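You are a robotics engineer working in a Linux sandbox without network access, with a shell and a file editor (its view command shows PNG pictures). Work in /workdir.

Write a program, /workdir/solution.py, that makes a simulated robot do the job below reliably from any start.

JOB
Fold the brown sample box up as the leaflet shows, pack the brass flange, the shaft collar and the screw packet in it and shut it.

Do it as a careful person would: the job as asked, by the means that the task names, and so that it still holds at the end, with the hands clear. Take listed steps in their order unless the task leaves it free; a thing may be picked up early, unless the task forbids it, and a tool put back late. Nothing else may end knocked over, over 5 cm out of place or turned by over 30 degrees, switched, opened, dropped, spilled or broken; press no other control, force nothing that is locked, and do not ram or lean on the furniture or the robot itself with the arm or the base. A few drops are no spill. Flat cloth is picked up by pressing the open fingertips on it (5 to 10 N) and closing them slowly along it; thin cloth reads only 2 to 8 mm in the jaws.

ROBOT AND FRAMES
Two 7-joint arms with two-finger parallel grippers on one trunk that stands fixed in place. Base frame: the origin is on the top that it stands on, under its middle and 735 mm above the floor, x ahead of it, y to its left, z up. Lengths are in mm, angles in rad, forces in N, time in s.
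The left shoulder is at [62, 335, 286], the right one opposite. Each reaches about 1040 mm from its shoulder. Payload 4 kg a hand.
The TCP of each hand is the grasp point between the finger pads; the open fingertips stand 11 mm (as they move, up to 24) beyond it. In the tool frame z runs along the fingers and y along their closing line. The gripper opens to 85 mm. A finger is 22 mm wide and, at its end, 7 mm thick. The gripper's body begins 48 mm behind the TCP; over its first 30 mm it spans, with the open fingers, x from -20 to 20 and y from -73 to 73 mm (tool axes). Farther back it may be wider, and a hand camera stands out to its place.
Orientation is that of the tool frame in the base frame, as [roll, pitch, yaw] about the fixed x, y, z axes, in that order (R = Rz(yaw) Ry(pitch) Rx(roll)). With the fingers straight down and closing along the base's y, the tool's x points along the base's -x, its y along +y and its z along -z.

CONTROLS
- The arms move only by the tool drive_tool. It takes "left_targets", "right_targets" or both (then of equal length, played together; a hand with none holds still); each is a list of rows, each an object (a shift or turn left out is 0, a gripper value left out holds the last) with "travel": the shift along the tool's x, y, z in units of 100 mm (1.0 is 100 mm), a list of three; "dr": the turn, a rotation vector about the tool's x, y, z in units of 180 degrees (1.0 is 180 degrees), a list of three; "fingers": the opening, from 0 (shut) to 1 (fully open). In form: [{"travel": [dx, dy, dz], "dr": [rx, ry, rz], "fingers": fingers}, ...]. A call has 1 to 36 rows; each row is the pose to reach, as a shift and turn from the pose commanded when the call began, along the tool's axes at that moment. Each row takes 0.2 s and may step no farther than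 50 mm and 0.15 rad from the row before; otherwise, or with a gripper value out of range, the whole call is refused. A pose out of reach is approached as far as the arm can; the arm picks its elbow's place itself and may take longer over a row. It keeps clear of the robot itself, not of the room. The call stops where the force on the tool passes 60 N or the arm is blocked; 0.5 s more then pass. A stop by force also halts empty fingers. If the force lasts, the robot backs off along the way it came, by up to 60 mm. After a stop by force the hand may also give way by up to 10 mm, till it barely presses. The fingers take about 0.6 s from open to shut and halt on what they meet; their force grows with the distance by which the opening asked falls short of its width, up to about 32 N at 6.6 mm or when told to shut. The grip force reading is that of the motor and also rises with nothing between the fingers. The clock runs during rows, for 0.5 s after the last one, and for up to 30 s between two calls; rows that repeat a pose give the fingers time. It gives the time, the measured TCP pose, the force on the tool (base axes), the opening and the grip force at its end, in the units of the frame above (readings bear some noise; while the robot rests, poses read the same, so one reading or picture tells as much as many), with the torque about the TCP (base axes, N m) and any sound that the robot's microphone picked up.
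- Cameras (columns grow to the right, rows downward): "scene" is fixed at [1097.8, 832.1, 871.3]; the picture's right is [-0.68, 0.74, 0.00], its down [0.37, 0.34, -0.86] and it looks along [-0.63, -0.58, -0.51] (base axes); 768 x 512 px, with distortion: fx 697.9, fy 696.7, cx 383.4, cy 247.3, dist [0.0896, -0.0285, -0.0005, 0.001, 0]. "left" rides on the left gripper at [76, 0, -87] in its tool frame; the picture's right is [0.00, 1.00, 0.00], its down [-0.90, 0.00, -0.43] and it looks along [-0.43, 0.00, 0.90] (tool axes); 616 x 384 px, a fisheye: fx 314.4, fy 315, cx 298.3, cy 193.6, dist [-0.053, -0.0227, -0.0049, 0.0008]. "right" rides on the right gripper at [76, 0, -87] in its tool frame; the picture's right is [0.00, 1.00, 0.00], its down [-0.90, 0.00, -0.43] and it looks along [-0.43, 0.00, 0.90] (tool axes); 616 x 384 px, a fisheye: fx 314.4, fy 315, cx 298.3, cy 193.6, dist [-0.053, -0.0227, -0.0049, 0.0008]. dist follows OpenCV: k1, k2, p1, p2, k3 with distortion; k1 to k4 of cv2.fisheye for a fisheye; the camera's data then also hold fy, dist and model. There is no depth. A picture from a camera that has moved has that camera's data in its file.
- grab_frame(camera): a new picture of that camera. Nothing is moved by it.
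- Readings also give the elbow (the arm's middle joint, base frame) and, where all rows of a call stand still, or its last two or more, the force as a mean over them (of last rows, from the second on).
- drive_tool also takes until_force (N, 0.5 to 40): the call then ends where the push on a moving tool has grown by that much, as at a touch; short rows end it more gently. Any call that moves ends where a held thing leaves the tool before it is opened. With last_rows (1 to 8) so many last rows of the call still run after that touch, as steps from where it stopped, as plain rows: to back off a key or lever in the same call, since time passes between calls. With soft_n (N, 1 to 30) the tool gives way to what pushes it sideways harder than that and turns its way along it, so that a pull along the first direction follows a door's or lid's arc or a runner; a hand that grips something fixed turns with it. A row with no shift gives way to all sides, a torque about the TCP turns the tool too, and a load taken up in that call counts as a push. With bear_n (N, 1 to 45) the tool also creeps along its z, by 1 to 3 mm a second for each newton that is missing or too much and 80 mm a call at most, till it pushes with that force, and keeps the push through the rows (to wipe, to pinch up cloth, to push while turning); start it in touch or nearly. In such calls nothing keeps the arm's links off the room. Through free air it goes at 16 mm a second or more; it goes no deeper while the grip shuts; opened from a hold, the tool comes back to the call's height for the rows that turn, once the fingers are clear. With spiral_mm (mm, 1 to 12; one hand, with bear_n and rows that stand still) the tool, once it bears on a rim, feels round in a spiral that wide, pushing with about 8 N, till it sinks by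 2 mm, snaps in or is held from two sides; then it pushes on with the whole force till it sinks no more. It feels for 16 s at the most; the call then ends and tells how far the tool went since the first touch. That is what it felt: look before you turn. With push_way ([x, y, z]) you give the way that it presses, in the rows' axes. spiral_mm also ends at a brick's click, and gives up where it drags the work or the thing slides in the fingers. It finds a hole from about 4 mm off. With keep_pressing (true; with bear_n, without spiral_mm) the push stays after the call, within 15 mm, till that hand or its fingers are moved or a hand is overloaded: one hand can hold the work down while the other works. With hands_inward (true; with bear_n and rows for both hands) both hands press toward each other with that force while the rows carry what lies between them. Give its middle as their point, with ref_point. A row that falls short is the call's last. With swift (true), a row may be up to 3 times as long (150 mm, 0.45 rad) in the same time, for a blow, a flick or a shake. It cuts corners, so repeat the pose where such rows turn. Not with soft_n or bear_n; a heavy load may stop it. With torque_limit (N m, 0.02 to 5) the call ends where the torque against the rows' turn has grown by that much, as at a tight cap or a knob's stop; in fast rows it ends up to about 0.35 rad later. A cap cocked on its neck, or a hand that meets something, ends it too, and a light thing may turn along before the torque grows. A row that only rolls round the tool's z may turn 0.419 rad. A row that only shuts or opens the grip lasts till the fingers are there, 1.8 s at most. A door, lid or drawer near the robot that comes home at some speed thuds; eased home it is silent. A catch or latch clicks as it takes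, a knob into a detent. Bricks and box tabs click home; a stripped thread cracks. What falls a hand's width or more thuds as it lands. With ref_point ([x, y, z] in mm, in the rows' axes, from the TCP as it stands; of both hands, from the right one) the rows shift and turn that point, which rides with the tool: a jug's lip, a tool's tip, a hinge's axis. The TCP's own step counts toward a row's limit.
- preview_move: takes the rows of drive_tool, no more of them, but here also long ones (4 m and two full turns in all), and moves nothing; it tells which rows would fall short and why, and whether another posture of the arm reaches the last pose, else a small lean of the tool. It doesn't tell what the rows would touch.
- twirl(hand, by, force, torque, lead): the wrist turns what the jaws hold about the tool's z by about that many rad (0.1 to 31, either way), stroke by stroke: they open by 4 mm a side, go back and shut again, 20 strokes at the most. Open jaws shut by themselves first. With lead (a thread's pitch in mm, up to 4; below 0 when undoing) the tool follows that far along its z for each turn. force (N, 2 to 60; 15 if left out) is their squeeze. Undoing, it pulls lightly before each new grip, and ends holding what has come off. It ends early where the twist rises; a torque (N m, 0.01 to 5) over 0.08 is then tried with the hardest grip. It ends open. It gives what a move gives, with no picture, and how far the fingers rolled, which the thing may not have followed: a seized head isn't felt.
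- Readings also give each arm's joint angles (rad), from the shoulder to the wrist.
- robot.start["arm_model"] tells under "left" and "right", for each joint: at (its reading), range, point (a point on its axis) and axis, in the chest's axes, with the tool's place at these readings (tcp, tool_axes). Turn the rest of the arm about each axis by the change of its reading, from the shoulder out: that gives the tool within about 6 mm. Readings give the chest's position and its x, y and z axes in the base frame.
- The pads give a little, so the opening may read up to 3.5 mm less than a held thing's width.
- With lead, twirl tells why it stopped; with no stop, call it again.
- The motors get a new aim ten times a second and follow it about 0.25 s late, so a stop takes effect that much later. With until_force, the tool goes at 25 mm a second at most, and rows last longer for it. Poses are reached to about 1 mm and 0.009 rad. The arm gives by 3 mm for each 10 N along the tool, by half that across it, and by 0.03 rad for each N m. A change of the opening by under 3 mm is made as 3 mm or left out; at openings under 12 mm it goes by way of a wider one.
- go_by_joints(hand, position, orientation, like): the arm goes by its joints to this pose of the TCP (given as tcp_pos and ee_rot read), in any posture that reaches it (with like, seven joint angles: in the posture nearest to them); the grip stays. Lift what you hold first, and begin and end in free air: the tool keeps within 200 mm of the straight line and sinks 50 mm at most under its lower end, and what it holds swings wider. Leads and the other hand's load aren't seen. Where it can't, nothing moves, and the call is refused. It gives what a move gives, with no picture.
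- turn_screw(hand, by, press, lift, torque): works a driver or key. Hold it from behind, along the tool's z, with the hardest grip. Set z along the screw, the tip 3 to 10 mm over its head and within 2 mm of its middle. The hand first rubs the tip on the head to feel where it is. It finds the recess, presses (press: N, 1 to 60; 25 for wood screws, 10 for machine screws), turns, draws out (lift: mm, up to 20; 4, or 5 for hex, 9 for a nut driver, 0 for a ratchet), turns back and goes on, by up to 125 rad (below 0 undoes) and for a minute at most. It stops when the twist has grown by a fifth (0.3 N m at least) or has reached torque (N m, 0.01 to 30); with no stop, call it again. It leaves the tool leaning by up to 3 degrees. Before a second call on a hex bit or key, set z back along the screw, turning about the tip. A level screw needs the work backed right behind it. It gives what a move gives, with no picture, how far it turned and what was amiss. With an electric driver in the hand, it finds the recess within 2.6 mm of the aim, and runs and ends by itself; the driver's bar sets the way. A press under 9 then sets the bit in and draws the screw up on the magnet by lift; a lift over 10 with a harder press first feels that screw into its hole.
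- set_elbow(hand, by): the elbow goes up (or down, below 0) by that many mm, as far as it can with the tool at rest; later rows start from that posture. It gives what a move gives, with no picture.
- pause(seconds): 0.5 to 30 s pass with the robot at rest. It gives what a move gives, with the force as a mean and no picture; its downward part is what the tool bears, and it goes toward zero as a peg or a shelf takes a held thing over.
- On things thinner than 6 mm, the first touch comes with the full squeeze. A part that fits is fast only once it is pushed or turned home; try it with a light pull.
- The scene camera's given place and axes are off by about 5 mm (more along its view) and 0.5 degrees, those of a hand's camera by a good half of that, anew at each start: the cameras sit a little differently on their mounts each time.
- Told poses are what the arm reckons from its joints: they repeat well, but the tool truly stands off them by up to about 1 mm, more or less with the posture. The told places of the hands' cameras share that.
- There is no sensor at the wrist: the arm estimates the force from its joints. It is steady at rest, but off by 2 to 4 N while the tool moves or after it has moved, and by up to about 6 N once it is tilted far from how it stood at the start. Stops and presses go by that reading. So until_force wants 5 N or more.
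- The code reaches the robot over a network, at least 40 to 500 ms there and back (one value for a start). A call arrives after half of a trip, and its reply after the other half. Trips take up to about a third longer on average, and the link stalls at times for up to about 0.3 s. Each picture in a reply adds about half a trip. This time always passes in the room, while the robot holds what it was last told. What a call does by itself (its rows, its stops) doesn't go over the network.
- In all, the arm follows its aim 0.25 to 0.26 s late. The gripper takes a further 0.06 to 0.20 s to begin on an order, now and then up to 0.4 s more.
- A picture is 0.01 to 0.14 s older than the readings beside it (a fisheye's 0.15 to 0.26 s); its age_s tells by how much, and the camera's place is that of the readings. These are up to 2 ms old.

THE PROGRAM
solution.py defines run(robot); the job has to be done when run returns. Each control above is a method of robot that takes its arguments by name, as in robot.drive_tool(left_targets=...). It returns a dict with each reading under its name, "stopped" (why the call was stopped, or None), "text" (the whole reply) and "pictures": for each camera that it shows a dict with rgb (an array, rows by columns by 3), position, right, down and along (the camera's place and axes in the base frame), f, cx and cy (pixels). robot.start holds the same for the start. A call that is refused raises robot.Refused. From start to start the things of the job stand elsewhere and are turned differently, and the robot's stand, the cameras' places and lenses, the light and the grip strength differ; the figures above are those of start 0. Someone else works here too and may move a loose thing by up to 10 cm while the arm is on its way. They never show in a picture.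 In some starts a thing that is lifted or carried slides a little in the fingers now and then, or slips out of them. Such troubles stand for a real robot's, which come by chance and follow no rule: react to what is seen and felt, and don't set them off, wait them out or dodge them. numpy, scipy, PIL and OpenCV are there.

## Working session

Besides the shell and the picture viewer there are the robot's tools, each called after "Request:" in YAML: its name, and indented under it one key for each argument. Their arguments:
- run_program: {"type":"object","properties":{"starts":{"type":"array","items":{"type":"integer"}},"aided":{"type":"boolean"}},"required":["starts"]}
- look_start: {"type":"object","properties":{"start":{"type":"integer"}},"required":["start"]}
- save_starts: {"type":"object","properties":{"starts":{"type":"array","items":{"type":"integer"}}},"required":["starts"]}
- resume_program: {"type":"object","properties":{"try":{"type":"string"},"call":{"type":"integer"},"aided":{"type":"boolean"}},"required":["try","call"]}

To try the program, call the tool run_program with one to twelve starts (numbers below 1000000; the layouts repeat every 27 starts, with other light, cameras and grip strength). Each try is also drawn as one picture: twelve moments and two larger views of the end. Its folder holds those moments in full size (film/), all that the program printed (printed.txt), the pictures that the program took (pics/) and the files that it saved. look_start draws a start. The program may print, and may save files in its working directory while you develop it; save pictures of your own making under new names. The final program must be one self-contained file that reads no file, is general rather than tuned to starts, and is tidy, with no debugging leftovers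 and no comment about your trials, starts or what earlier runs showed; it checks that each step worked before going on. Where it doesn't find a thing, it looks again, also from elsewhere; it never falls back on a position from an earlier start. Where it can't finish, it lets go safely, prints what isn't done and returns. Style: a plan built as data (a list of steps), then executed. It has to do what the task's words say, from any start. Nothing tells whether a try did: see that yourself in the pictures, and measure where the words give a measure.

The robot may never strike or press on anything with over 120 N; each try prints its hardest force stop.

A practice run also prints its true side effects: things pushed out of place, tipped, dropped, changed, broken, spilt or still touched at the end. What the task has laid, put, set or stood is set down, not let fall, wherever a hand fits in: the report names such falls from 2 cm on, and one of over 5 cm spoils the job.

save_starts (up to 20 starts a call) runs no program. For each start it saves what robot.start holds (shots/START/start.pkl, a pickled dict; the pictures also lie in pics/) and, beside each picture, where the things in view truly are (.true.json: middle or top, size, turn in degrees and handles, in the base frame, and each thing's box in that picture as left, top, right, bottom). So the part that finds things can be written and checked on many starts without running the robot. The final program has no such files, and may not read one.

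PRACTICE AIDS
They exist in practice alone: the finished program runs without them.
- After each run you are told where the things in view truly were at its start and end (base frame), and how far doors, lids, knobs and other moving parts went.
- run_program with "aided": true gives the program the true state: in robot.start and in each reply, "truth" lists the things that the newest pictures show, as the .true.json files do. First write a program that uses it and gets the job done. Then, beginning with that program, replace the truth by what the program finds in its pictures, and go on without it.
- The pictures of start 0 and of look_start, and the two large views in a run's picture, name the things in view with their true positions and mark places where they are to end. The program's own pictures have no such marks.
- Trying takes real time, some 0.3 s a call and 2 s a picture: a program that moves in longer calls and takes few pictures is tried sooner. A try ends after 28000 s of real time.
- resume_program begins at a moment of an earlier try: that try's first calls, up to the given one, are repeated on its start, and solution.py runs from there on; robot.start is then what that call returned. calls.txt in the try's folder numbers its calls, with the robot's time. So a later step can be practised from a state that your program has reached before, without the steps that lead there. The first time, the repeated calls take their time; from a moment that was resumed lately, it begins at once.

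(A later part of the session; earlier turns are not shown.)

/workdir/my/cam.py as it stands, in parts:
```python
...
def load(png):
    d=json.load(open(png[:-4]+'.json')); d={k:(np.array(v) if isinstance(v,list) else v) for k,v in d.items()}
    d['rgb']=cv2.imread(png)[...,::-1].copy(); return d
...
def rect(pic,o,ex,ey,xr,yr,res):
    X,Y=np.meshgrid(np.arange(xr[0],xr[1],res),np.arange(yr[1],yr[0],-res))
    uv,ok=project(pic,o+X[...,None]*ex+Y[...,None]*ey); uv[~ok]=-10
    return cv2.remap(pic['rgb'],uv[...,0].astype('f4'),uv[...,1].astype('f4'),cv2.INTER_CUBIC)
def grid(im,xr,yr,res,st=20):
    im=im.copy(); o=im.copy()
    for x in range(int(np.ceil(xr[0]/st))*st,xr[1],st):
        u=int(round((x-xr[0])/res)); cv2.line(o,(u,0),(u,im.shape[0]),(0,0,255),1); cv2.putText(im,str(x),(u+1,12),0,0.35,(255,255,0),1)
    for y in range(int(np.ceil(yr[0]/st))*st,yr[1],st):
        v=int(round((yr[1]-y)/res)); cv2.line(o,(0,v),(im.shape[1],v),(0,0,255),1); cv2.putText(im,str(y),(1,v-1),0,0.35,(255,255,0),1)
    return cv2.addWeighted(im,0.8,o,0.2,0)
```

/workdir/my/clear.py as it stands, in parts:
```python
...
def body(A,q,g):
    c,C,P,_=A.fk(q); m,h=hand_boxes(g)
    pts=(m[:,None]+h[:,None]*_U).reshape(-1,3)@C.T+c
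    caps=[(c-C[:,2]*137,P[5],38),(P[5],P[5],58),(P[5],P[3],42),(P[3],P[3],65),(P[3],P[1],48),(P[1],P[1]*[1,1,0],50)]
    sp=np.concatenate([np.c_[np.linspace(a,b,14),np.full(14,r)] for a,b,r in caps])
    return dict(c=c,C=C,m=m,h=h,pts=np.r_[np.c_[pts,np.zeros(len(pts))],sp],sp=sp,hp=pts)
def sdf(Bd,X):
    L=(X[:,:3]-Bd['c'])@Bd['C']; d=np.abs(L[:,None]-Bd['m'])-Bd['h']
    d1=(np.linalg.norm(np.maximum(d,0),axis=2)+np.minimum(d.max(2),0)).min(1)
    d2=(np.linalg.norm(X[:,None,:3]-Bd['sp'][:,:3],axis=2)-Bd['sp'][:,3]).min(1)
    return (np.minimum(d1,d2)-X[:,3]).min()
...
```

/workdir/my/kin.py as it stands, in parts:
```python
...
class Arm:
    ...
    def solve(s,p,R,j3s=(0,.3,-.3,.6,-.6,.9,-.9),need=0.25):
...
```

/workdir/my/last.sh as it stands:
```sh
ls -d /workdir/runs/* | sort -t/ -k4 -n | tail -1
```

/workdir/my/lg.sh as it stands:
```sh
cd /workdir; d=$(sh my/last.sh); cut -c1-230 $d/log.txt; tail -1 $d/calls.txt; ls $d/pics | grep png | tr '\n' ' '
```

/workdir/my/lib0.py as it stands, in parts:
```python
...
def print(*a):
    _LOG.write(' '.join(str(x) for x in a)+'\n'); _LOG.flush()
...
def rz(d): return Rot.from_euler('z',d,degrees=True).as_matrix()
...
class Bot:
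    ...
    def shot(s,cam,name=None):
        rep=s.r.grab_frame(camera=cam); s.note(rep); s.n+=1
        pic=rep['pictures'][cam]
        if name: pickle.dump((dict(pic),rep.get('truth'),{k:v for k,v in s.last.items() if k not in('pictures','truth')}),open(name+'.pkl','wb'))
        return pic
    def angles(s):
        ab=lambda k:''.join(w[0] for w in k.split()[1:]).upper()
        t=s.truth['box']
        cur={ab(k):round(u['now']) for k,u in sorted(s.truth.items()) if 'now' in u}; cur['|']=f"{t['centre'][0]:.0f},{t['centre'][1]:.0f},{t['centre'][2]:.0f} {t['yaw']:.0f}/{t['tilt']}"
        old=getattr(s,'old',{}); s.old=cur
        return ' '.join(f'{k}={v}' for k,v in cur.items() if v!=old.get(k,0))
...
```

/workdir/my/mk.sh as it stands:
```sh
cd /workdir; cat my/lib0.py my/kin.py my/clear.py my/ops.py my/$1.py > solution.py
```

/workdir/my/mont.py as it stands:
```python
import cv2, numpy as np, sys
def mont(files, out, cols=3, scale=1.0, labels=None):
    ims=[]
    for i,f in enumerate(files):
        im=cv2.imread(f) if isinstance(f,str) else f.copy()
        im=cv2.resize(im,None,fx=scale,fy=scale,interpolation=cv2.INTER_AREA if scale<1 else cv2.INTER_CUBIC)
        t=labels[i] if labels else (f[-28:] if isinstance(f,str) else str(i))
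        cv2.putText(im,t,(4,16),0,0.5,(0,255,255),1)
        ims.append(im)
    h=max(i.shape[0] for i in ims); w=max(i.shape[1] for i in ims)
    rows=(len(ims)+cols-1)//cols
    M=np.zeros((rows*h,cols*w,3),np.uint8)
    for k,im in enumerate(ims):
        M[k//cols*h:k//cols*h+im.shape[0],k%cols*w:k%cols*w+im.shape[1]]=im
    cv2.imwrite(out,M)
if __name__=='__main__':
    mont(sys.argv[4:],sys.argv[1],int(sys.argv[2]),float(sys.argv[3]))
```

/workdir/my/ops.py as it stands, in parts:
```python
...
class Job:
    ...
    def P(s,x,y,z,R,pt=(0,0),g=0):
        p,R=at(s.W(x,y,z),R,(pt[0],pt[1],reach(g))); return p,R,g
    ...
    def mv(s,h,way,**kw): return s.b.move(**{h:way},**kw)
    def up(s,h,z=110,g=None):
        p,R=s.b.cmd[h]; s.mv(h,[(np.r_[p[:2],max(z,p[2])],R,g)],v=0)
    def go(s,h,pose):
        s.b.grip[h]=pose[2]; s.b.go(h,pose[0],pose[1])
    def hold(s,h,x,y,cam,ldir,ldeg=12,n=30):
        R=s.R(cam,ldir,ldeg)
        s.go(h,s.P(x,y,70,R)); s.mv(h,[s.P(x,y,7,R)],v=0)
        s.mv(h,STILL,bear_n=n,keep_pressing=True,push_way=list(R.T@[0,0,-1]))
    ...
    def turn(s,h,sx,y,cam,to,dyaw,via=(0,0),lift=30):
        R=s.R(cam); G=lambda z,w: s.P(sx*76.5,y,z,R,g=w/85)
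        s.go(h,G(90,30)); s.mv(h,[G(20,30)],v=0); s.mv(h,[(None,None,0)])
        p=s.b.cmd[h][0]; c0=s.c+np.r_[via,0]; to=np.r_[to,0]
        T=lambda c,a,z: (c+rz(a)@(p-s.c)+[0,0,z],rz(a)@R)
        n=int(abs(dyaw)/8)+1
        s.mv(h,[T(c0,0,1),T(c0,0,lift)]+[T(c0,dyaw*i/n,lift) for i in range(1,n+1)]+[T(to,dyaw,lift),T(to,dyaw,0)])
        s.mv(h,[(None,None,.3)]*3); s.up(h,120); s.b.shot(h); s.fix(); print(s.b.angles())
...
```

View /workdir/my/a.png

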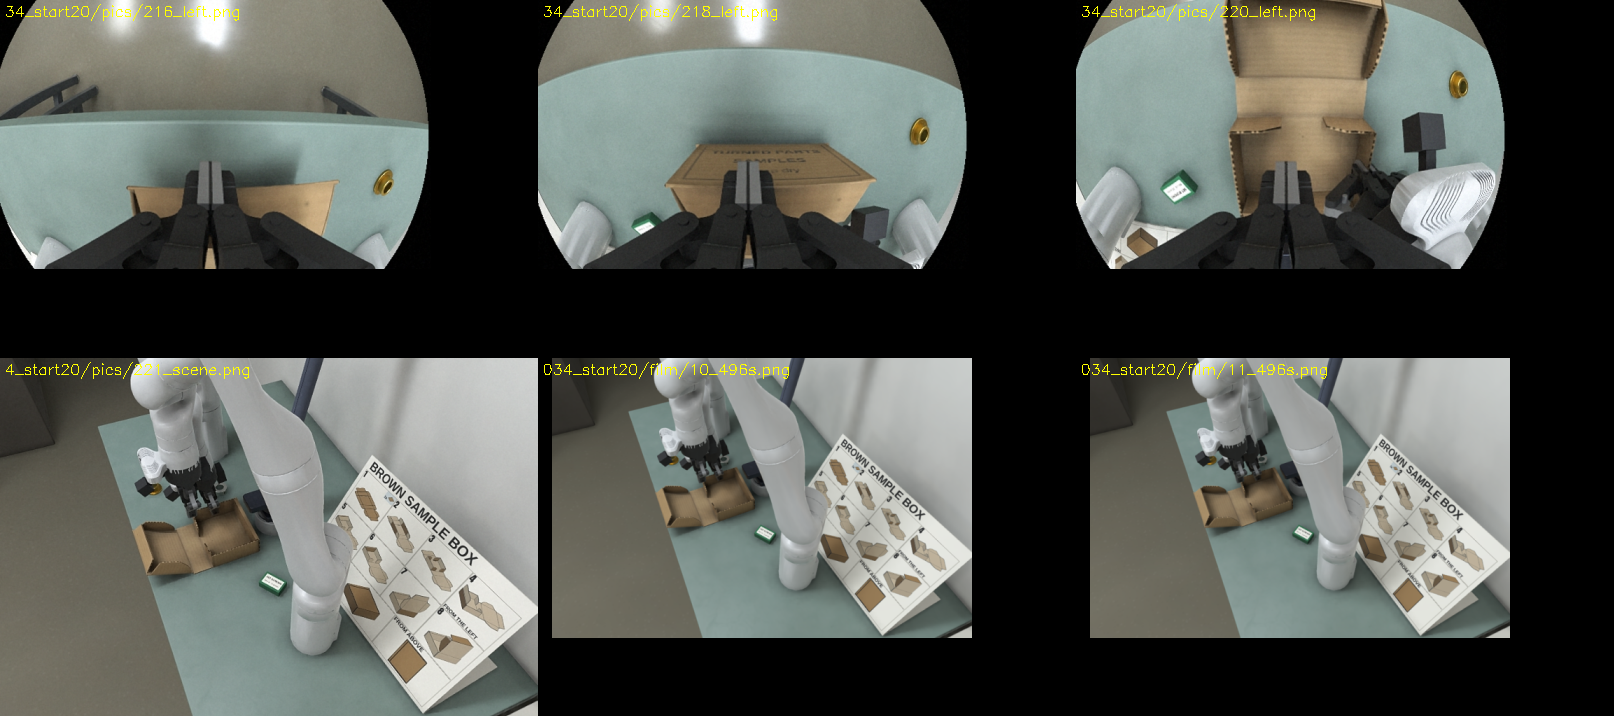

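```bash
cd /workdir; cat > my/e18.py <<'E'
BASE=177
def run(robot):
    j=Job(robot); b=j.b; j.c=np.array([135.5,-1,0]); j.B=rz(-90); b.O,b.B=j.c,j.B
    R=j.R(90); h='left'
    tip=lambda y,z: j.P(-35,y,z,R,(-11,0))
    def arc(c,a,r,n=-2): a=np.radians(a); return tip(c+r*np.cos(a)-n*np.sin(a),1.5+r*np.sin(a)+n*np.cos(a))
    j.mv(h,[tip(228,0)],v=0)
    j.mv(h,[arc(106.5,0,114,-1.5),arc(106.5,1.5,111.5)]+[arc(106.5,a,111-a/5) for a in(4,8,14,20,30,40)]); b.shot(h)
    j.mv(h,[arc(106.5,a,103-(a-40)/6) for a in(50,60,70,80,90,100)]); b.shot(h); j.r.pause(seconds=10)
    j.mv(h,[arc(106.5,a,100) for a in(85,70,55,45)]+[tip(215,70),tip(215,6)]); b.shot(h); print(b.angles())
    j.mv(h,[tip(170,6),tip(140,10),tip(120,16)]); b.shot(h)
    j.mv(h,[tip(108,18)]); b.shot(h)
    T=lambda a,o: tip(61.5+45*np.cos(np.radians(a))+1.5-o,16+45*np.sin(np.radians(a)))
    j.mv(h,[T(10,4),T(20,5),T(30,5),T(40,5)]); b.shot(h)
    j.mv(h,[T(50,5),T(60,5),T(70,5)]); b.shot(h)
    j.mv(h,[tip(65,55),tip(58,50)]); b.shot(h); b.shot('scene'); print(b.angles())
E
sh my/mk.sh e18
```

```text
(no output)
```

Request:
resume_program:
  try: "034_start20"
  call: 177
  aided: true

```text
start 20: the program ran to its end; ended at 507 s after 7 calls; force stops 1, the hardest at 67 N; side effects: sample box right side is still touched; picture: runs/035_start20/film.png
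truly, at the start (base frame, mm): brown sample box middle [234.0, -3.0, 2.0], turned 85.0 degrees; brass flange middle [256.0, -243.0, 9.0], turned 132.0 degrees; brown sample box inside top [232.0, -3.0, 3.0], turned 85.0 degrees; shaft collar middle [142.0, -176.0, 9.0], turned -160.0 degrees; screw packet middle [85.0, 182.0, 9.0], turned 123.0 degrees; brown sample box right front ear middle [329.0, 87.0, 2.0], turned to -0.0 degrees (shut 90.0, open 0.0); brown sample box inner wall middle [369.0, -16.0, 2.0], turned to -0.0 degrees (shut 90.0, open 0.0); brown sample box wall top middle [344.0, -13.0, 2.0], turned to -0.0 degrees (shut 90.0, open 0.0); brown sample box front wall middle [318.0, -11.0, 2.0], turned to -0.0 degrees (shut 90.0, open 0.0); brown sample box right side middle [243.0, 95.0, 2.0], turned to -0.0 degrees (shut 90.0, open 0.0); brown sample box left front ear middle [311.0, -110.0, 2.0], turned to -0.0 degrees (shut 90.0, open 0.0); brown sample box right back ear middle [160.0, 103.0, 2.0], turned to 0.0 degrees (shut 90.0, open 0.0); brown sample box left side middle [225.0, -102.0, 2.0], turned to -0.0 degrees (shut 90.0, open 0.0); brown sample box back wall middle [150.0, 4.0, 2.0], turned to -0.0 degrees (shut 90.0, open 0.0); brown sample box left back ear middle [142.0, -94.0, 2.0], turned to 0.0 degrees (shut 90.0, open 0.0); brown sample box right lid wing middle [77.0, 100.0, 2.0], turned to 0.0 degrees (shut 90.0, open 0.0)
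truly, at the end (base frame, mm): brown sample box middle [132.0, -4.0, 2.0], turned -90.0 degrees; brass flange middle [256.0, -243.0, 9.0], turned 132.0 degrees; brown sample box inside top [134.0, -4.0, 3.0], turned -90.0 degrees; shaft collar middle [91.0, -162.0, 9.0], turned -161.0 degrees; screw packet middle [85.0, 182.0, 9.0], turned 123.0 degrees; brown sample box right side middle [133.0, -81.0, 25.0], turned to 89.7 degrees (shut 90.0, open 0.0); brown sample box right back ear middle [192.0, -55.0, 24.0], turned to 87.6 degrees (shut 90.0, open 0.0); brown sample box right front ear middle [74.0, -53.0, 25.0], turned to 89.6 degrees (shut 90.0, open 0.0); brown sample box lid flap middle [293.0, -3.0, 98.0], turned to 103.6 degrees (shut 90.0, open 0.0); brown sample box left lid wing middle [263.0, 67.0, 58.0], turned to 95.9 degrees (shut 90.0, open 0.0); brown sample box inner wall middle [78.0, -5.0, 25.0], turned to 87.6 degrees (shut 90.0, open 0.0); brown sample box wall top middle [74.0, -5.0, 47.0], turned to 91.5 degrees (shut 90.0, open 0.0); brown sample box front wall middle [71.0, -5.0, 25.0], turned to 89.4 degrees (shut 90.0, open 0.0); brown sample box lid middle [274.0, -4.0, 46.0], turned to 51.6 degrees (shut 90.0, open 0.0); brown sample box back wall middle [217.0, -4.0, 2.0], turned to 0.4 degrees (shut 90.0, open 0.0); brown sample box left back ear middle [191.0, 47.0, 24.0], turned to 88.8 degrees (shut 90.0, open 0.0)
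truly, parts that move: brown sample box right front ear turns from 90 (shut) to 0 (open) degrees: -0 at the start, -0 to 89.6 on the way, 89.6 at the end; brown sample box inner wall turns from 90 (shut) to 0 (open) degrees: -0 at the start, -0 to 87.6 on the way, 87.6 at the end; brown sample box wall top turns from 90 (shut) to 0 (open) degrees: -0 at the start, -0 to 91.7 on the way, 91.5 at the end; brown sample box front wall turns from 90 (shut) to 0 (open) degrees: -0 at the start, -0 to 89.4 on the way, 89.4 at the end; brown sample box right side turns from 90 (shut) to 0 (open) degrees: -0 at the start, -0 to 90.2 on the way, 89.7 at the end; brown sample box left front ear turns from 90 (shut) to 0 (open) degrees: -0 at the start, -0 to -0 on the way, -0 at the end; brown sample box right back ear turns from 90 (shut) to 0 (open) degrees: 0 at the start, 0 to 87.6 on the way, 87.6 at the end; brown sample box left side turns from 90 (shut) to 0 (open) degrees: -0 at the start, -0 to 89.8 on the way, 89.7 at the end
```

```bash
cd /workdir; sh my/lg.sh
```

```text
#179 l [-36.3 201.1  92.9] err [-1.3  3.4  2.7]  F [-4  8  5]    FW=89 IW=88 LBE=89 LLW=96 LS=90 L=37 LF=103 RBE=88 RLW=103 RS=90 WT=92 |=130,-4,2 -89/0
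#181 l [-34.7 106.9 137.3] err [ 0.3  3.6 19.9]  F [-11   4  46]  c6  L=93 LF=102
#184 l [-34.1 110.1 137.1] err [   0.9 -115.9  107.1]  F [-1  0  1]  c7 ['stopped in row 2 (left hand): the force on the tool passed its limit at 67 N (the readings are from after the stop); the commanded pose is now the measured 
184 506.8 s drive_tool
219_left.png 221_left.png 
```

```bash
cd /workdir
cat > my/off.py <<'E'
import os,sys,pickle
os.chdir('/tmp')
src=''.join(open('/workdir/my/'+f).read() for f in('lib0.py','kin.py','clear.py','ops.py'))
import builtins
exec(src); print=builtins.print
S=pickle.load(open('/workdir/shots/20/start.pkl','rb'))
ARM={h:Arm(S,h) for h in('left','right')}
class J(Job):
    def __init__(s,c,yaw): s.c=np.r_[c,0.]; s.B=rz(yaw)
def bd(h,P):
    q=ARM[h].solve(P[0],P[1]); return None if q is None else body(ARM[h],q,P[2])
def cl(PL,PR):
    L,R=bd('left',PL),bd('right',PR)
    return None if L is None or R is None else round(min(sdf(L,R['pts']),sdf(R,L['pts'])))
E
cat > /tmp/t.py <<'E'
exec(open('/workdir/my/off.py').read())
j=J((135,0),-90)
for name,H in(('pinch',j.P(76.5,0,20,j.R(90,90,8))),('press',j.P(35,0,3,j.R(0,0,20))),('press2',j.P(35,10,3,j.R(0,10,20)))):
  for x,l in((-35,0),(-50,0),(-50,10),(-50,15)):
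    print(name,x,l,[cl(j.P(x,y,z,j.R(90,180,l),(-11,0)),H) for y,z in((150,90),(92,100),(108,18),(75,55),(58,50))])
E
python3 /tmp/t.py; python3 - <<'E'
import sys; sys.path.insert(0,'/workdir/my')
from mont import mont
import cv2
mont([cv2.imread(f'/workdir/shots/{s}/pics/000_scene.png') for s in(2,12,15,18,22,26)],'/workdir/my/a.png',3)
E
```

```text
pinch -35 0 [39, 4, 17, 9, 3]
pinch -50 0 [43, 19, 30, 22, 17]
pinch -50 10 [52, 33, 63, 39, 35]
pinch -50 15 [56, 41, 67, 46, 41]
press -35 0 [102, 66, 43, 42, 29]
press -50 0 [110, 74, 51, 52, 36]
press -50 10 [116, 81, 64, 58, 42]
press -50 15 [119, 86, 71, 62, 47]
press2 -35 0 [91, 50, 30, 29, 17]
press2 -50 0 [100, 56, 41, 35, 19]
press2 -50 10 [106, 66, 56, 42, 29]
press2 -50 15 [110, 71, 64, 47, 36]
```

View /workdir/my/a.png

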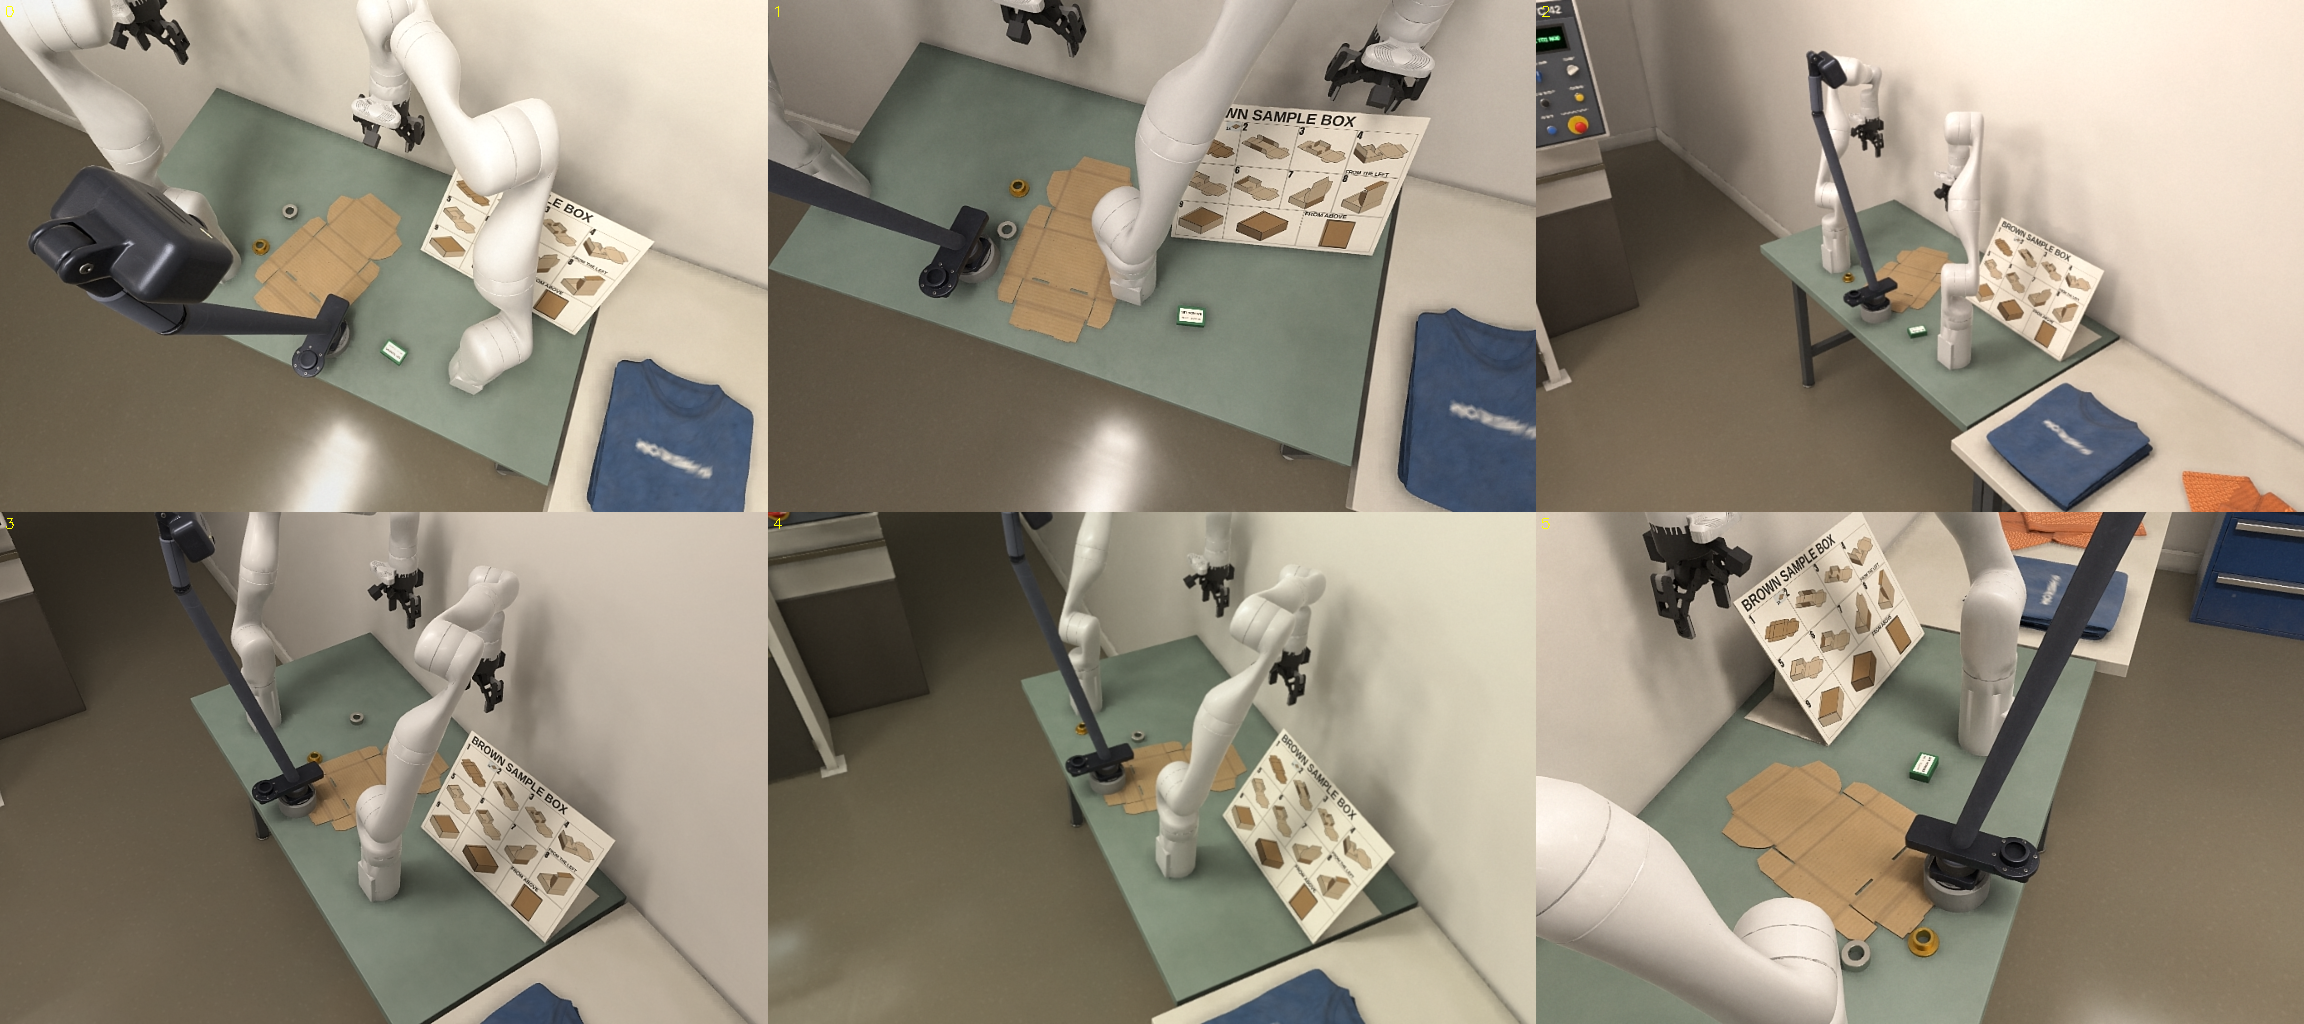

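```bash
cd /workdir; cat > my/e18.py <<'E'
BASE=170
def run(robot):
    j=Job(robot); b=j.b; j.c=np.array([135,-1,0]); j.B=rz(-90); b.O,b.B=j.c,j.B
    R=j.R(90); h='left'
    tip=lambda y,z: j.P(-35,y,z,R,(-11,0))
    j.up('right',120); j.go('left',tip(228,90)); j.hold('right',35,0,0,0,20)
    def arc(c,a,r,n=-2): a=np.radians(a); return tip(c+r*np.cos(a)-n*np.sin(a),1.5+r*np.sin(a)+n*np.cos(a))
    j.mv(h,[tip(228,40),tip(228,12),tip(228,4),tip(228,1.5),tip(228,0)],v=0)
    j.mv(h,[arc(106.5,0,114,-1.5),arc(106.5,1.5,111.5)]+[arc(106.5,a,111-a/5) for a in(4,8,14,20,30,40)]); b.shot(h)
    j.mv(h,[arc(106.5,a,103-(a-40)/6) for a in(50,60,70,80,90,100)]); j.r.pause(seconds=10)
    j.mv(h,[arc(106.5,a,100) for a in(85,70,55,45)]+[tip(215,70),tip(215,6)]); b.shot(h); print(b.angles())
    j.mv(h,[tip(170,6),tip(140,10),tip(120,16)]); b.shot(h)
    j.mv(h,[tip(108,18)]); b.shot(h)
    T=lambda a,o: tip(61.5+45*np.cos(np.radians(a))+1.5-o,16+45*np.sin(np.radians(a)))
    j.mv(h,[T(10,4),T(20,5),T(30,5),T(40,5)]); b.shot(h)
    j.mv(h,[T(50,5),T(60,5),T(70,5)]); b.shot(h)
    j.mv(h,[tip(65,55),tip(58,50)]); b.shot(h); b.shot('scene'); print(b.angles())
E
sh my/mk.sh e18
```

```text
(no output)
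```

Request:
resume_program:
  try: "034_start20"
  call: 170
  aided: true

```text
start 20: the program ran to its end; ended at 483 s after 3 calls; force stops 0; side effects: none; picture: runs/036_start20/film.png
truly, at the start (base frame, mm): brown sample box middle [234.0, -3.0, 2.0], turned 85.0 degrees; brass flange middle [256.0, -243.0, 9.0], turned 132.0 degrees; brown sample box inside top [232.0, -3.0, 3.0], turned 85.0 degrees; shaft collar middle [142.0, -176.0, 9.0], turned -160.0 degrees; screw packet middle [85.0, 182.0, 9.0], turned 123.0 degrees; brown sample box right front ear middle [329.0, 87.0, 2.0], turned to -0.0 degrees (shut 90.0, open 0.0); brown sample box inner wall middle [369.0, -16.0, 2.0], turned to -0.0 degrees (shut 90.0, open 0.0); brown sample box wall top middle [344.0, -13.0, 2.0], turned to -0.0 degrees (shut 90.0, open 0.0); brown sample box front wall middle [318.0, -11.0, 2.0], turned to -0.0 degrees (shut 90.0, open 0.0); brown sample box right side middle [243.0, 95.0, 2.0], turned to -0.0 degrees (shut 90.0, open 0.0); brown sample box left front ear middle [311.0, -110.0, 2.0], turned to -0.0 degrees (shut 90.0, open 0.0); brown sample box right back ear middle [160.0, 103.0, 2.0], turned to 0.0 degrees (shut 90.0, open 0.0); brown sample box left side middle [225.0, -102.0, 2.0], turned to -0.0 degrees (shut 90.0, open 0.0); brown sample box back wall middle [150.0, 4.0, 2.0], turned to -0.0 degrees (shut 90.0, open 0.0); brown sample box left back ear middle [142.0, -94.0, 2.0], turned to 0.0 degrees (shut 90.0, open 0.0); brown sample box right lid wing middle [77.0, 100.0, 2.0], turned to 0.0 degrees (shut 90.0, open 0.0)
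truly, at the end (base frame, mm): brown sample box middle [135.0, -1.0, 2.0], turned -90.0 degrees; brass flange middle [256.0, -243.0, 9.0], turned 132.0 degrees; brown sample box inside top [137.0, -1.0, 3.0], turned -90.0 degrees; shaft collar middle [91.0, -162.0, 9.0], turned -161.0 degrees; screw packet middle [85.0, 182.0, 9.0], turned 123.0 degrees; brown sample box wall top middle [76.0, -1.0, 46.0], turned to 91.6 degrees (shut 90.0, open 0.0); brown sample box right side middle [135.0, -78.0, 24.0], turned to 89.5 degrees (shut 90.0, open 0.0); brown sample box right back ear middle [195.0, -52.0, 24.0], turned to 87.6 degrees (shut 90.0, open 0.0); brown sample box inner wall middle [80.0, -1.0, 24.0], turned to 87.5 degrees (shut 90.0, open 0.0); brown sample box front wall middle [73.0, -1.0, 24.0], turned to 89.4 degrees (shut 90.0, open 0.0); brown sample box lid flap middle [351.0, 0.0, 19.0], turned to 103.2 degrees (shut 90.0, open 0.0); brown sample box left back ear middle [193.0, 50.0, 24.0], turned to 88.8 degrees (shut 90.0, open 0.0); brown sample box back wall middle [219.0, -1.0, 2.0], turned to -0.2 degrees (shut 90.0, open 0.0); brown sample box left side middle [135.0, 76.0, 24.0], turned to 89.7 degrees (shut 90.0, open 0.0); brown sample box left lid wing middle [301.0, 70.0, 18.0], turned to 95.9 degrees (shut 90.0, open 0.0); brown sample box lid middle [298.0, 0.0, 2.0], turned to 0.1 degrees (shut 90.0, open 0.0)
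truly, parts that move: brown sample box right front ear turns from 90 (shut) to 0 (open) degrees: -0 at the start, -0 to -0 on the way, -0 at the end; brown sample box inner wall turns from 90 (shut) to 0 (open) degrees: -0 at the start, -0 to 87.5 on the way, 87.5 at the end; brown sample box wall top turns from 90 (shut) to 0 (open) degrees: -0 at the start, -0 to 91.7 on the way, 91.6 at the end; brown sample box front wall turns from 90 (shut) to 0 (open) degrees: -0 at the start, -0 to 89.4 on the way, 89.4 at the end; brown sample box right side turns from 90 (shut) to 0 (open) degrees: -0 at the start, -0 to 89.5 on the way, 89.5 at the end; brown sample box left front ear turns from 90 (shut) to 0 (open) degrees: -0 at the start, -0 to -0 on the way, -0 at the end; brown sample box right back ear turns from 90 (shut) to 0 (open) degrees: 0 at the start, 0 to 87.6 on the way, 87.6 at the end; brown sample box left side turns from 90 (shut) to 0 (open) degrees: -0 at the start, -0 to 89.8 on the way, 89.7 at the end
```

```bash
cd /workdir; sh my/lg.sh
```

```text
#173 r [22.  10.8 88.1] err [-21.2  10.8  -4.5] rot 2.4 F [-1  1 -1]   ['right : row 17 (row 17: joint 4 at its end; short by 9.0 mm and 0.017 rad)'] FW=89 IW=88 LBE=89 LLW=96 LS=90 LF=103 RBE=88 RLW=103 RS=90 WT=92 |=135,-1,2 -90
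GO FAILED [1.17, 0.29, 0.0, 2.61, -2.14, 0.16, -0.61] [0.216, 0.984, -1.501, 2.531, -1.482, -0.888, -1.295]
173 482.6 s drive_tool
209_left.png 
```

```bash
cd /workdir; python3 - <<'E'
s=open('my/e18.py').read()
s=s.replace("BASE=170","BASE=176").replace("R=j.R(90); h","R=j.R(90,180,10); h").replace("j.P(-35,y,z,R,(-11,0))","j.P(-45,y,z+1.2,R,(-11,0))")
s=s.replace("j.up('right',120); j.go('left',tip(228,90)); j.hold('right',35,0,0,0,20)","b.grip['right']=0; j.go('left',tip(228,90))")
open('my/e18.py','w').write(s)
E
sh my/mk.sh e18
```

```text
(no output)
```

Request:
resume_program:
  try: "034_start20"
  call: 176
  aided: true

```text
start 20: the program ran to its end; ended at 507 s after 7 calls; force stops 1, the hardest at 67 N; side effects: sample box flap is still touched; sample box right side is still touched; picture: runs/037_start20/film.png
truly, at the start (base frame, mm): brown sample box middle [234.0, -3.0, 2.0], turned 85.0 degrees; brass flange middle [256.0, -243.0, 9.0], turned 132.0 degrees; brown sample box inside top [232.0, -3.0, 3.0], turned 85.0 degrees; shaft collar middle [142.0, -176.0, 9.0], turned -160.0 degrees; screw packet middle [85.0, 182.0, 9.0], turned 123.0 degrees; brown sample box right front ear middle [329.0, 87.0, 2.0], turned to -0.0 degrees (shut 90.0, open 0.0); brown sample box inner wall middle [369.0, -16.0, 2.0], turned to -0.0 degrees (shut 90.0, open 0.0); brown sample box wall top middle [344.0, -13.0, 2.0], turned to -0.0 degrees (shut 90.0, open 0.0); brown sample box front wall middle [318.0, -11.0, 2.0], turned to -0.0 degrees (shut 90.0, open 0.0); brown sample box right side middle [243.0, 95.0, 2.0], turned to -0.0 degrees (shut 90.0, open 0.0); brown sample box left front ear middle [311.0, -110.0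, 2.0], turned to -0.0 degrees (shut 90.0, open 0.0); brown sample box right back ear middle [160.0, 103.0, 2.0], turned to 0.0 degrees (shut 90.0, open 0.0); brown sample box left side middle [225.0, -102.0, 2.0], turned to -0.0 degrees (shut 90.0, open 0.0); brown sample box back wall middle [150.0, 4.0, 2.0], turned to -0.0 degrees (shut 90.0, open 0.0); brown sample box left back ear middle [142.0, -94.0, 2.0], turned to 0.0 degrees (shut 90.0, open 0.0); brown sample box right lid wing middle [77.0, 100.0, 2.0], turned to 0.0 degrees (shut 90.0, open 0.0)
truly, at the end (base frame, mm): brown sample box middle [131.0, -5.0, 2.0], turned -89.0 degrees; brass flange middle [256.0, -243.0, 9.0], turned 132.0 degrees; brown sample box inside top [132.0, -5.0, 3.0], turned -89.0 degrees; shaft collar middle [91.0, -162.0, 9.0], turned -161.0 degrees; screw packet middle [85.0, 182.0, 9.0], turned 123.0 degrees; brown sample box right side middle [132.0, -81.0, 25.0], turned to 89.9 degrees (shut 90.0, open 0.0); brown sample box lid flap middle [227.0, -3.0, 111.0], turned to 104.6 degrees (shut 90.0, open 0.0); brown sample box right back ear middle [191.0, -55.0, 24.0], turned to 87.6 degrees (shut 90.0, open 0.0); brown sample box right front ear middle [73.0, -54.0, 25.0], turned to 89.6 degrees (shut 90.0, open 0.0); brown sample box left lid wing middle [223.0, 67.0, 62.0], turned to 95.9 degrees (shut 90.0, open 0.0); brown sample box right lid wing middle [226.0, -72.0, 62.0], turned to 102.7 degrees (shut 90.0, open 0.0); brown sample box lid middle [241.0, -3.0, 58.0], turned to 86.4 degrees (shut 90.0, open 0.0); brown sample box inner wall middle [76.0, -6.0, 25.0], turned to 87.6 degrees (shut 90.0, open 0.0); brown sample box wall top middle [72.0, -6.0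, 47.0], turned to 91.5 degrees (shut 90.0, open 0.0); brown sample box front wall middle [69.0, -6.0, 25.0], turned to 89.4 degrees (shut 90.0, open 0.0); brown sample box back wall middle [215.0, -3.0, 2.0], turned to 0.3 degrees (shut 90.0, open 0.0)
truly, parts that move: brown sample box right front ear turns from 90 (shut) to 0 (open) degrees: -0 at the start, -0 to 89.6 on the way, 89.6 at the end; brown sample box inner wall turns from 90 (shut) to 0 (open) degrees: -0 at the start, -0 to 87.6 on the way, 87.6 at the end; brown sample box wall top turns from 90 (shut) to 0 (open) degrees: -0 at the start, -0 to 91.6 on the way, 91.5 at the end; brown sample box front wall turns from 90 (shut) to 0 (open) degrees: -0 at the start, -0 to 89.4 on the way, 89.4 at the end; brown sample box right side turns from 90 (shut) to 0 (open) degrees: -0 at the start, -0 to 90.3 on the way, 89.9 at the end; brown sample box left front ear turns from 90 (shut) to 0 (open) degrees: -0 at the start, -0 to -0 on the way, -0 at the end; brown sample box right back ear turns from 90 (shut) to 0 (open) degrees: 0 at the start, 0 to 87.6 on the way, 87.6 at the end; brown sample box left side turns from 90 (shut) to 0 (open) degrees: -0 at the start, -0 to 89.7 on the way, 89.7 at the end
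```

```bash
cd /workdir; sh my/lg.sh
```

```text
#179 l [-50.2 201.6  93.9] err [-1.   3.9  2.9]  F [-3  7  4]    FW=89 IW=88 LBE=89 LLW=96 LS=90 L=36 LF=103 RBE=88 RLW=103 RS=90 WT=92 |=130,-4,2 -89/0
#181 l [-48.4 108.8 136.7] err [ 0.8  5.5 18.4]  F [-12   5  47]    L=92 LF=104 |=130,-5,2 -89/0
#183 l [-47.8 111.8 138.5] err [   1.4 -114.2  107.7]  F [-3  1  5]   ['stopped in row 2 (left hand): the force on the tool passed its limit at 67 N (the readings are from after the stop); the commanded pose is now the measured on
183 506.9 s drive_tool
221_left.png 
```

```bash
cd /workdir
python3 - <<'E'
s=open('my/e18.py').read()
s=s.replace("[arc(106.5,a,111-a/5) for a in(4,8,14,20,30,40)]); b.shot(h)","[arc(106.5,a,111) for a in(4,8,14,20,30,40,50,55)]); b.shot(h)\n    j.mv(h,[arc(106.5,55,125),arc(106.5,35,135),tip(225,30)]); b.shot(h); print(b.angles())")
s=s.replace("j.mv(h,[arc(106.5,a,103-(a-40)/6) for a in(50,60,70,80,90,100)]); j.r.pause(seconds=10)","E=lambda a: tip(106.5+113*np.cos(np.radians(a)),113*np.sin(np.radians(a))-18)\n    j.mv(h,[E(a) for a in(25,35,45,55,65,75,85,95)]); j.r.pause(seconds=2)")
s=s.replace("[arc(106.5,a,100) for a in(85,70,55,45)]","[E(a) for a in(80,65,50,40)]")
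open('my/e18.py','w').write(s)
E
sh my/mk.sh e18
```

```text
(no output)
```

Request:
resume_program:
  try: "034_start20"
  call: 176
  aided: true

```text
start 20: the program ran to its end; ended at 516 s after 21 calls; force stops 0; side effects: sample box front is still touched; sample box lid is still touched; sample box right side is still touched; sample box flap is still touched; picture: runs/038_start20/film.png
truly, at the start (base frame, mm): brown sample box middle [234.0, -3.0, 2.0], turned 85.0 degrees; brass flange middle [256.0, -243.0, 9.0], turned 132.0 degrees; brown sample box inside top [232.0, -3.0, 3.0], turned 85.0 degrees; shaft collar middle [142.0, -176.0, 9.0], turned -160.0 degrees; screw packet middle [85.0, 182.0, 9.0], turned 123.0 degrees; brown sample box right front ear middle [329.0, 87.0, 2.0], turned to -0.0 degrees (shut 90.0, open 0.0); brown sample box inner wall middle [369.0, -16.0, 2.0], turned to -0.0 degrees (shut 90.0, open 0.0); brown sample box wall top middle [344.0, -13.0, 2.0], turned to -0.0 degrees (shut 90.0, open 0.0); brown sample box front wall middle [318.0, -11.0, 2.0], turned to -0.0 degrees (shut 90.0, open 0.0); brown sample box right side middle [243.0, 95.0, 2.0], turned to -0.0 degrees (shut 90.0, open 0.0); brown sample box left front ear middle [311.0, -110.0, 2.0], turned to -0.0 degrees (shut 90.0, open 0.0); brown sample box right back ear middle [160.0, 103.0, 2.0], turned to 0.0 degrees (shut 90.0, open 0.0); brown sample box left side middle [225.0, -102.0, 2.0], turned to -0.0 degrees (shut 90.0, open 0.0); brown sample box back wall middle [150.0, 4.0, 2.0], turned to -0.0 degrees (shut 90.0, open 0.0); brown sample box left back ear middle [142.0, -94.0, 2.0], turned to 0.0 degrees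 (shut 90.0, open 0.0); brown sample box right lid wing middle [77.0, 100.0, 2.0], turned to 0.0 degrees (shut 90.0, open 0.0)
truly, at the end (base frame, mm): brown sample box middle [116.0, -7.0, 2.0], turned -80.0 degrees; brass flange middle [256.0, -243.0, 9.0], turned 132.0 degrees; brown sample box inside top [118.0, -7.0, 3.0], turned -80.0 degrees; shaft collar middle [91.0, -162.0, 9.0], turned -161.0 degrees; screw packet middle [85.0, 182.0, 9.0], turned 123.0 degrees; brown sample box right side middle [130.0, -82.0, 24.0], turned to 89.7 degrees (shut 90.0, open 0.0); brown sample box lid middle [196.0, 8.0, 72.0], turned to 88.5 degrees (shut 90.0, open 0.0); brown sample box left lid wing middle [168.0, 74.0, 68.0], turned to 96.3 degrees (shut 90.0, open 0.0); brown sample box right back ear middle [178.0, -48.0, 24.0], turned to 101.1 degrees (shut 90.0, open 0.0); brown sample box right lid wing middle [193.0, -62.0, 68.0], turned to 102.6 degrees (shut 90.0, open 0.0); brown sample box lid flap middle [163.0, 2.0, 111.0], turned to 113.5 degrees (shut 90.0, open 0.0); brown sample box left back ear middle [155.0, 54.0, 24.0], turned to 111.2 degrees (shut 90.0, open 0.0); brown sample box back wall middle [197.0, 8.0, 11.0], turned to 23.8 degrees (shut 90.0, open 0.0); brown sample box inner wall middle [63.0, -17.0, 24.0], turned to 88.2 degrees (shut 90.0, open 0.0); brown sample box wall top middle [59.0, -17.0, 47.0], turned to 90.9 degrees (shut 90.0, open 0.0); brown sample box front wall middle [56.0, -18.0, 24.0], turned to 89.5 degrees (shut 90.0, open 0.0)
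truly, parts that move: brown sample box right front ear turns from 90 (shut) to 0 (open) degrees: -0 at the start, -0 to 89.6 on the way, 89.6 at the end; brown sample box inner wall turns from 90 (shut) to 0 (open) degrees: -0 at the start, -0 to 88.2 on the way, 88.2 at the end; brown sample box wall top turns from 90 (shut) to 0 (open) degrees: -0 at the start, -0 to 91.6 on the way, 90.9 at the end; brown sample box front wall turns from 90 (shut) to 0 (open) degrees: -0 at the start, -0 to 89.5 on the way, 89.5 at the end; brown sample box right side turns from 90 (shut) to 0 (open) degrees: -0 at the start, -0 to 91.8 on the way, 89.7 at the end; brown sample box left front ear turns from 90 (shut) to 0 (open) degrees: -0 at the start, -0 to -0 on the way, -0 at the end; brown sample box right back ear turns from 90 (shut) to 0 (open) degrees: 0 at the start, 0 to 101.1 on the way, 101.1 at the end; brown sample box left side turns from 90 (shut) to 0 (open) degrees: -0 at the start, -0 to 89.7 on the way, 89.7 at the end
```

```bash
cd /workdir; sh my/lg.sh
```

```text
#179 l [-49.5 184.3 118. ] err [-0.3  1.5  1.9]  F [-2  3  2]    BW=5 FW=89 IW=88 LBE=89 LLW=96 LS=90 L=46 LF=103 RBE=88 RFE=90 RLW=103 RS=90 WT=92 |=133,-3,2 -89/0
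#181 l [-48.7 236.1  54.9]   F [0 0 0]    BW=0 L=16 |=136,-1,2 -90/0

#183 l [-49.6 110.  119.7] err [-0.4  2.3  0.3]  F [-3  5  0]    L=90 LF=102 |=131,-2,2 -88/0
#185 l [-49.2 227.5  31.2] err [-0.   1.5  0.4]  F [-1  1  0]    BW=3 L=89 |=135,-1,2 -90/0

#187 l [-49.5 134.1  41.5] err [-0.3  3.1  0.7]  F [-3  9  1]    L=90 RS=92 |=123,-4,5 -84/3
#189 l [-49.2 120.3  43.1]   F [-2  4 -2]    BW=5 LBE=88 L=86 RS=90 WT=91 |=132,-2,2 -89/0
#191 l [-49.1 106.3  69.1] err [ 0.1  2.8 -0.7]  F [-1  8 -2]    BW=6 RBE=87 RS=92 |=125,-2,7 -84/3
#193 l [-49.4  91.4  82.1] err [-0.2  7.  -1. ]  F [-4 18 -5]    |=117,-2,13 -79/7
#195 l [-49.4  74.   77.2] err [-0.2  5.   2.4] rot 1.0 F [-4 12  5]    BW=23 LBE=108 L=88 LF=112 RBE=99 RS=90 |=116,-7,2 -80/0
BW=24 LBE=111 LF=113 RBE=101
197 515.5 s grab_frame
222_left.png 224_left.png 228_left.png 230_left.png 232_left.png 235_left.png 237_left.png 239_left.png 240_scene.png 
```

```bash
cd /workdir; cat > /tmp/t.py <<'E'
import sys,pickle; sys.path.insert(0,'/workdir/my')
from cam import *; from mont import mont
ims=[]
for s in(2,12,15,18,22,26):
    S=pickle.load(open(f'/workdir/shots/{s}/start.pkl','rb')); print(s,S['left_tcp_pos'],S['right_tcp_pos'],np.round(S['left_ee_rot'],1),np.round(S['right_ee_rot'],1))
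    p=load(f'/workdir/shots/{s}/pics/000_scene.png')
    for z,xr,yr,res,st in((-735,(-2400,400),(0,1100),4,100),(0,(-700,700),(100,650),2,50)):
        im=rect(p,np.array([0,0,z]),np.array([0,-1.,0]),np.array([1.,0,0]),xr,yr,res); ims.append(grid(im,xr,yr,res,st))
mont(ims,'/workdir/my/a.png',2)
E
python3 /tmp/t.py
```

```text
2 [362.0, 534.4, 341.3] [376.1, 14.5, 309.4] [3.1 0.  3.1] [3.1 0.  3.1]
12 [369.6, -67.3, 266.9] [407.5, -632.0, 281.5] [ 3.1 -0.  -3.1] [ 3.1 -0.  -3.1]
15 [421.8, 623.0, 260.7] [374.0, 37.8, 241.2] [ 3.1  0.  -3.1] [ 3.1  0.  -3.1]
18 [426.7, 171.2, 342.0] [427.2, -170.2, 317.5] [-3.1  0.   3.1] [ 3.1 -0.   3.1]
22 [458.8, 291.7, 286.5] [439.8, -134.6, 291.6] [-3.1  0.  -3.1] [ 3.1  0.  -3.1]
26 [481.0, 252.7, 276.9] [444.4, -115.9, 305.7] [3.1 0.  3.1] [-3.1  0.  -3.1]
```

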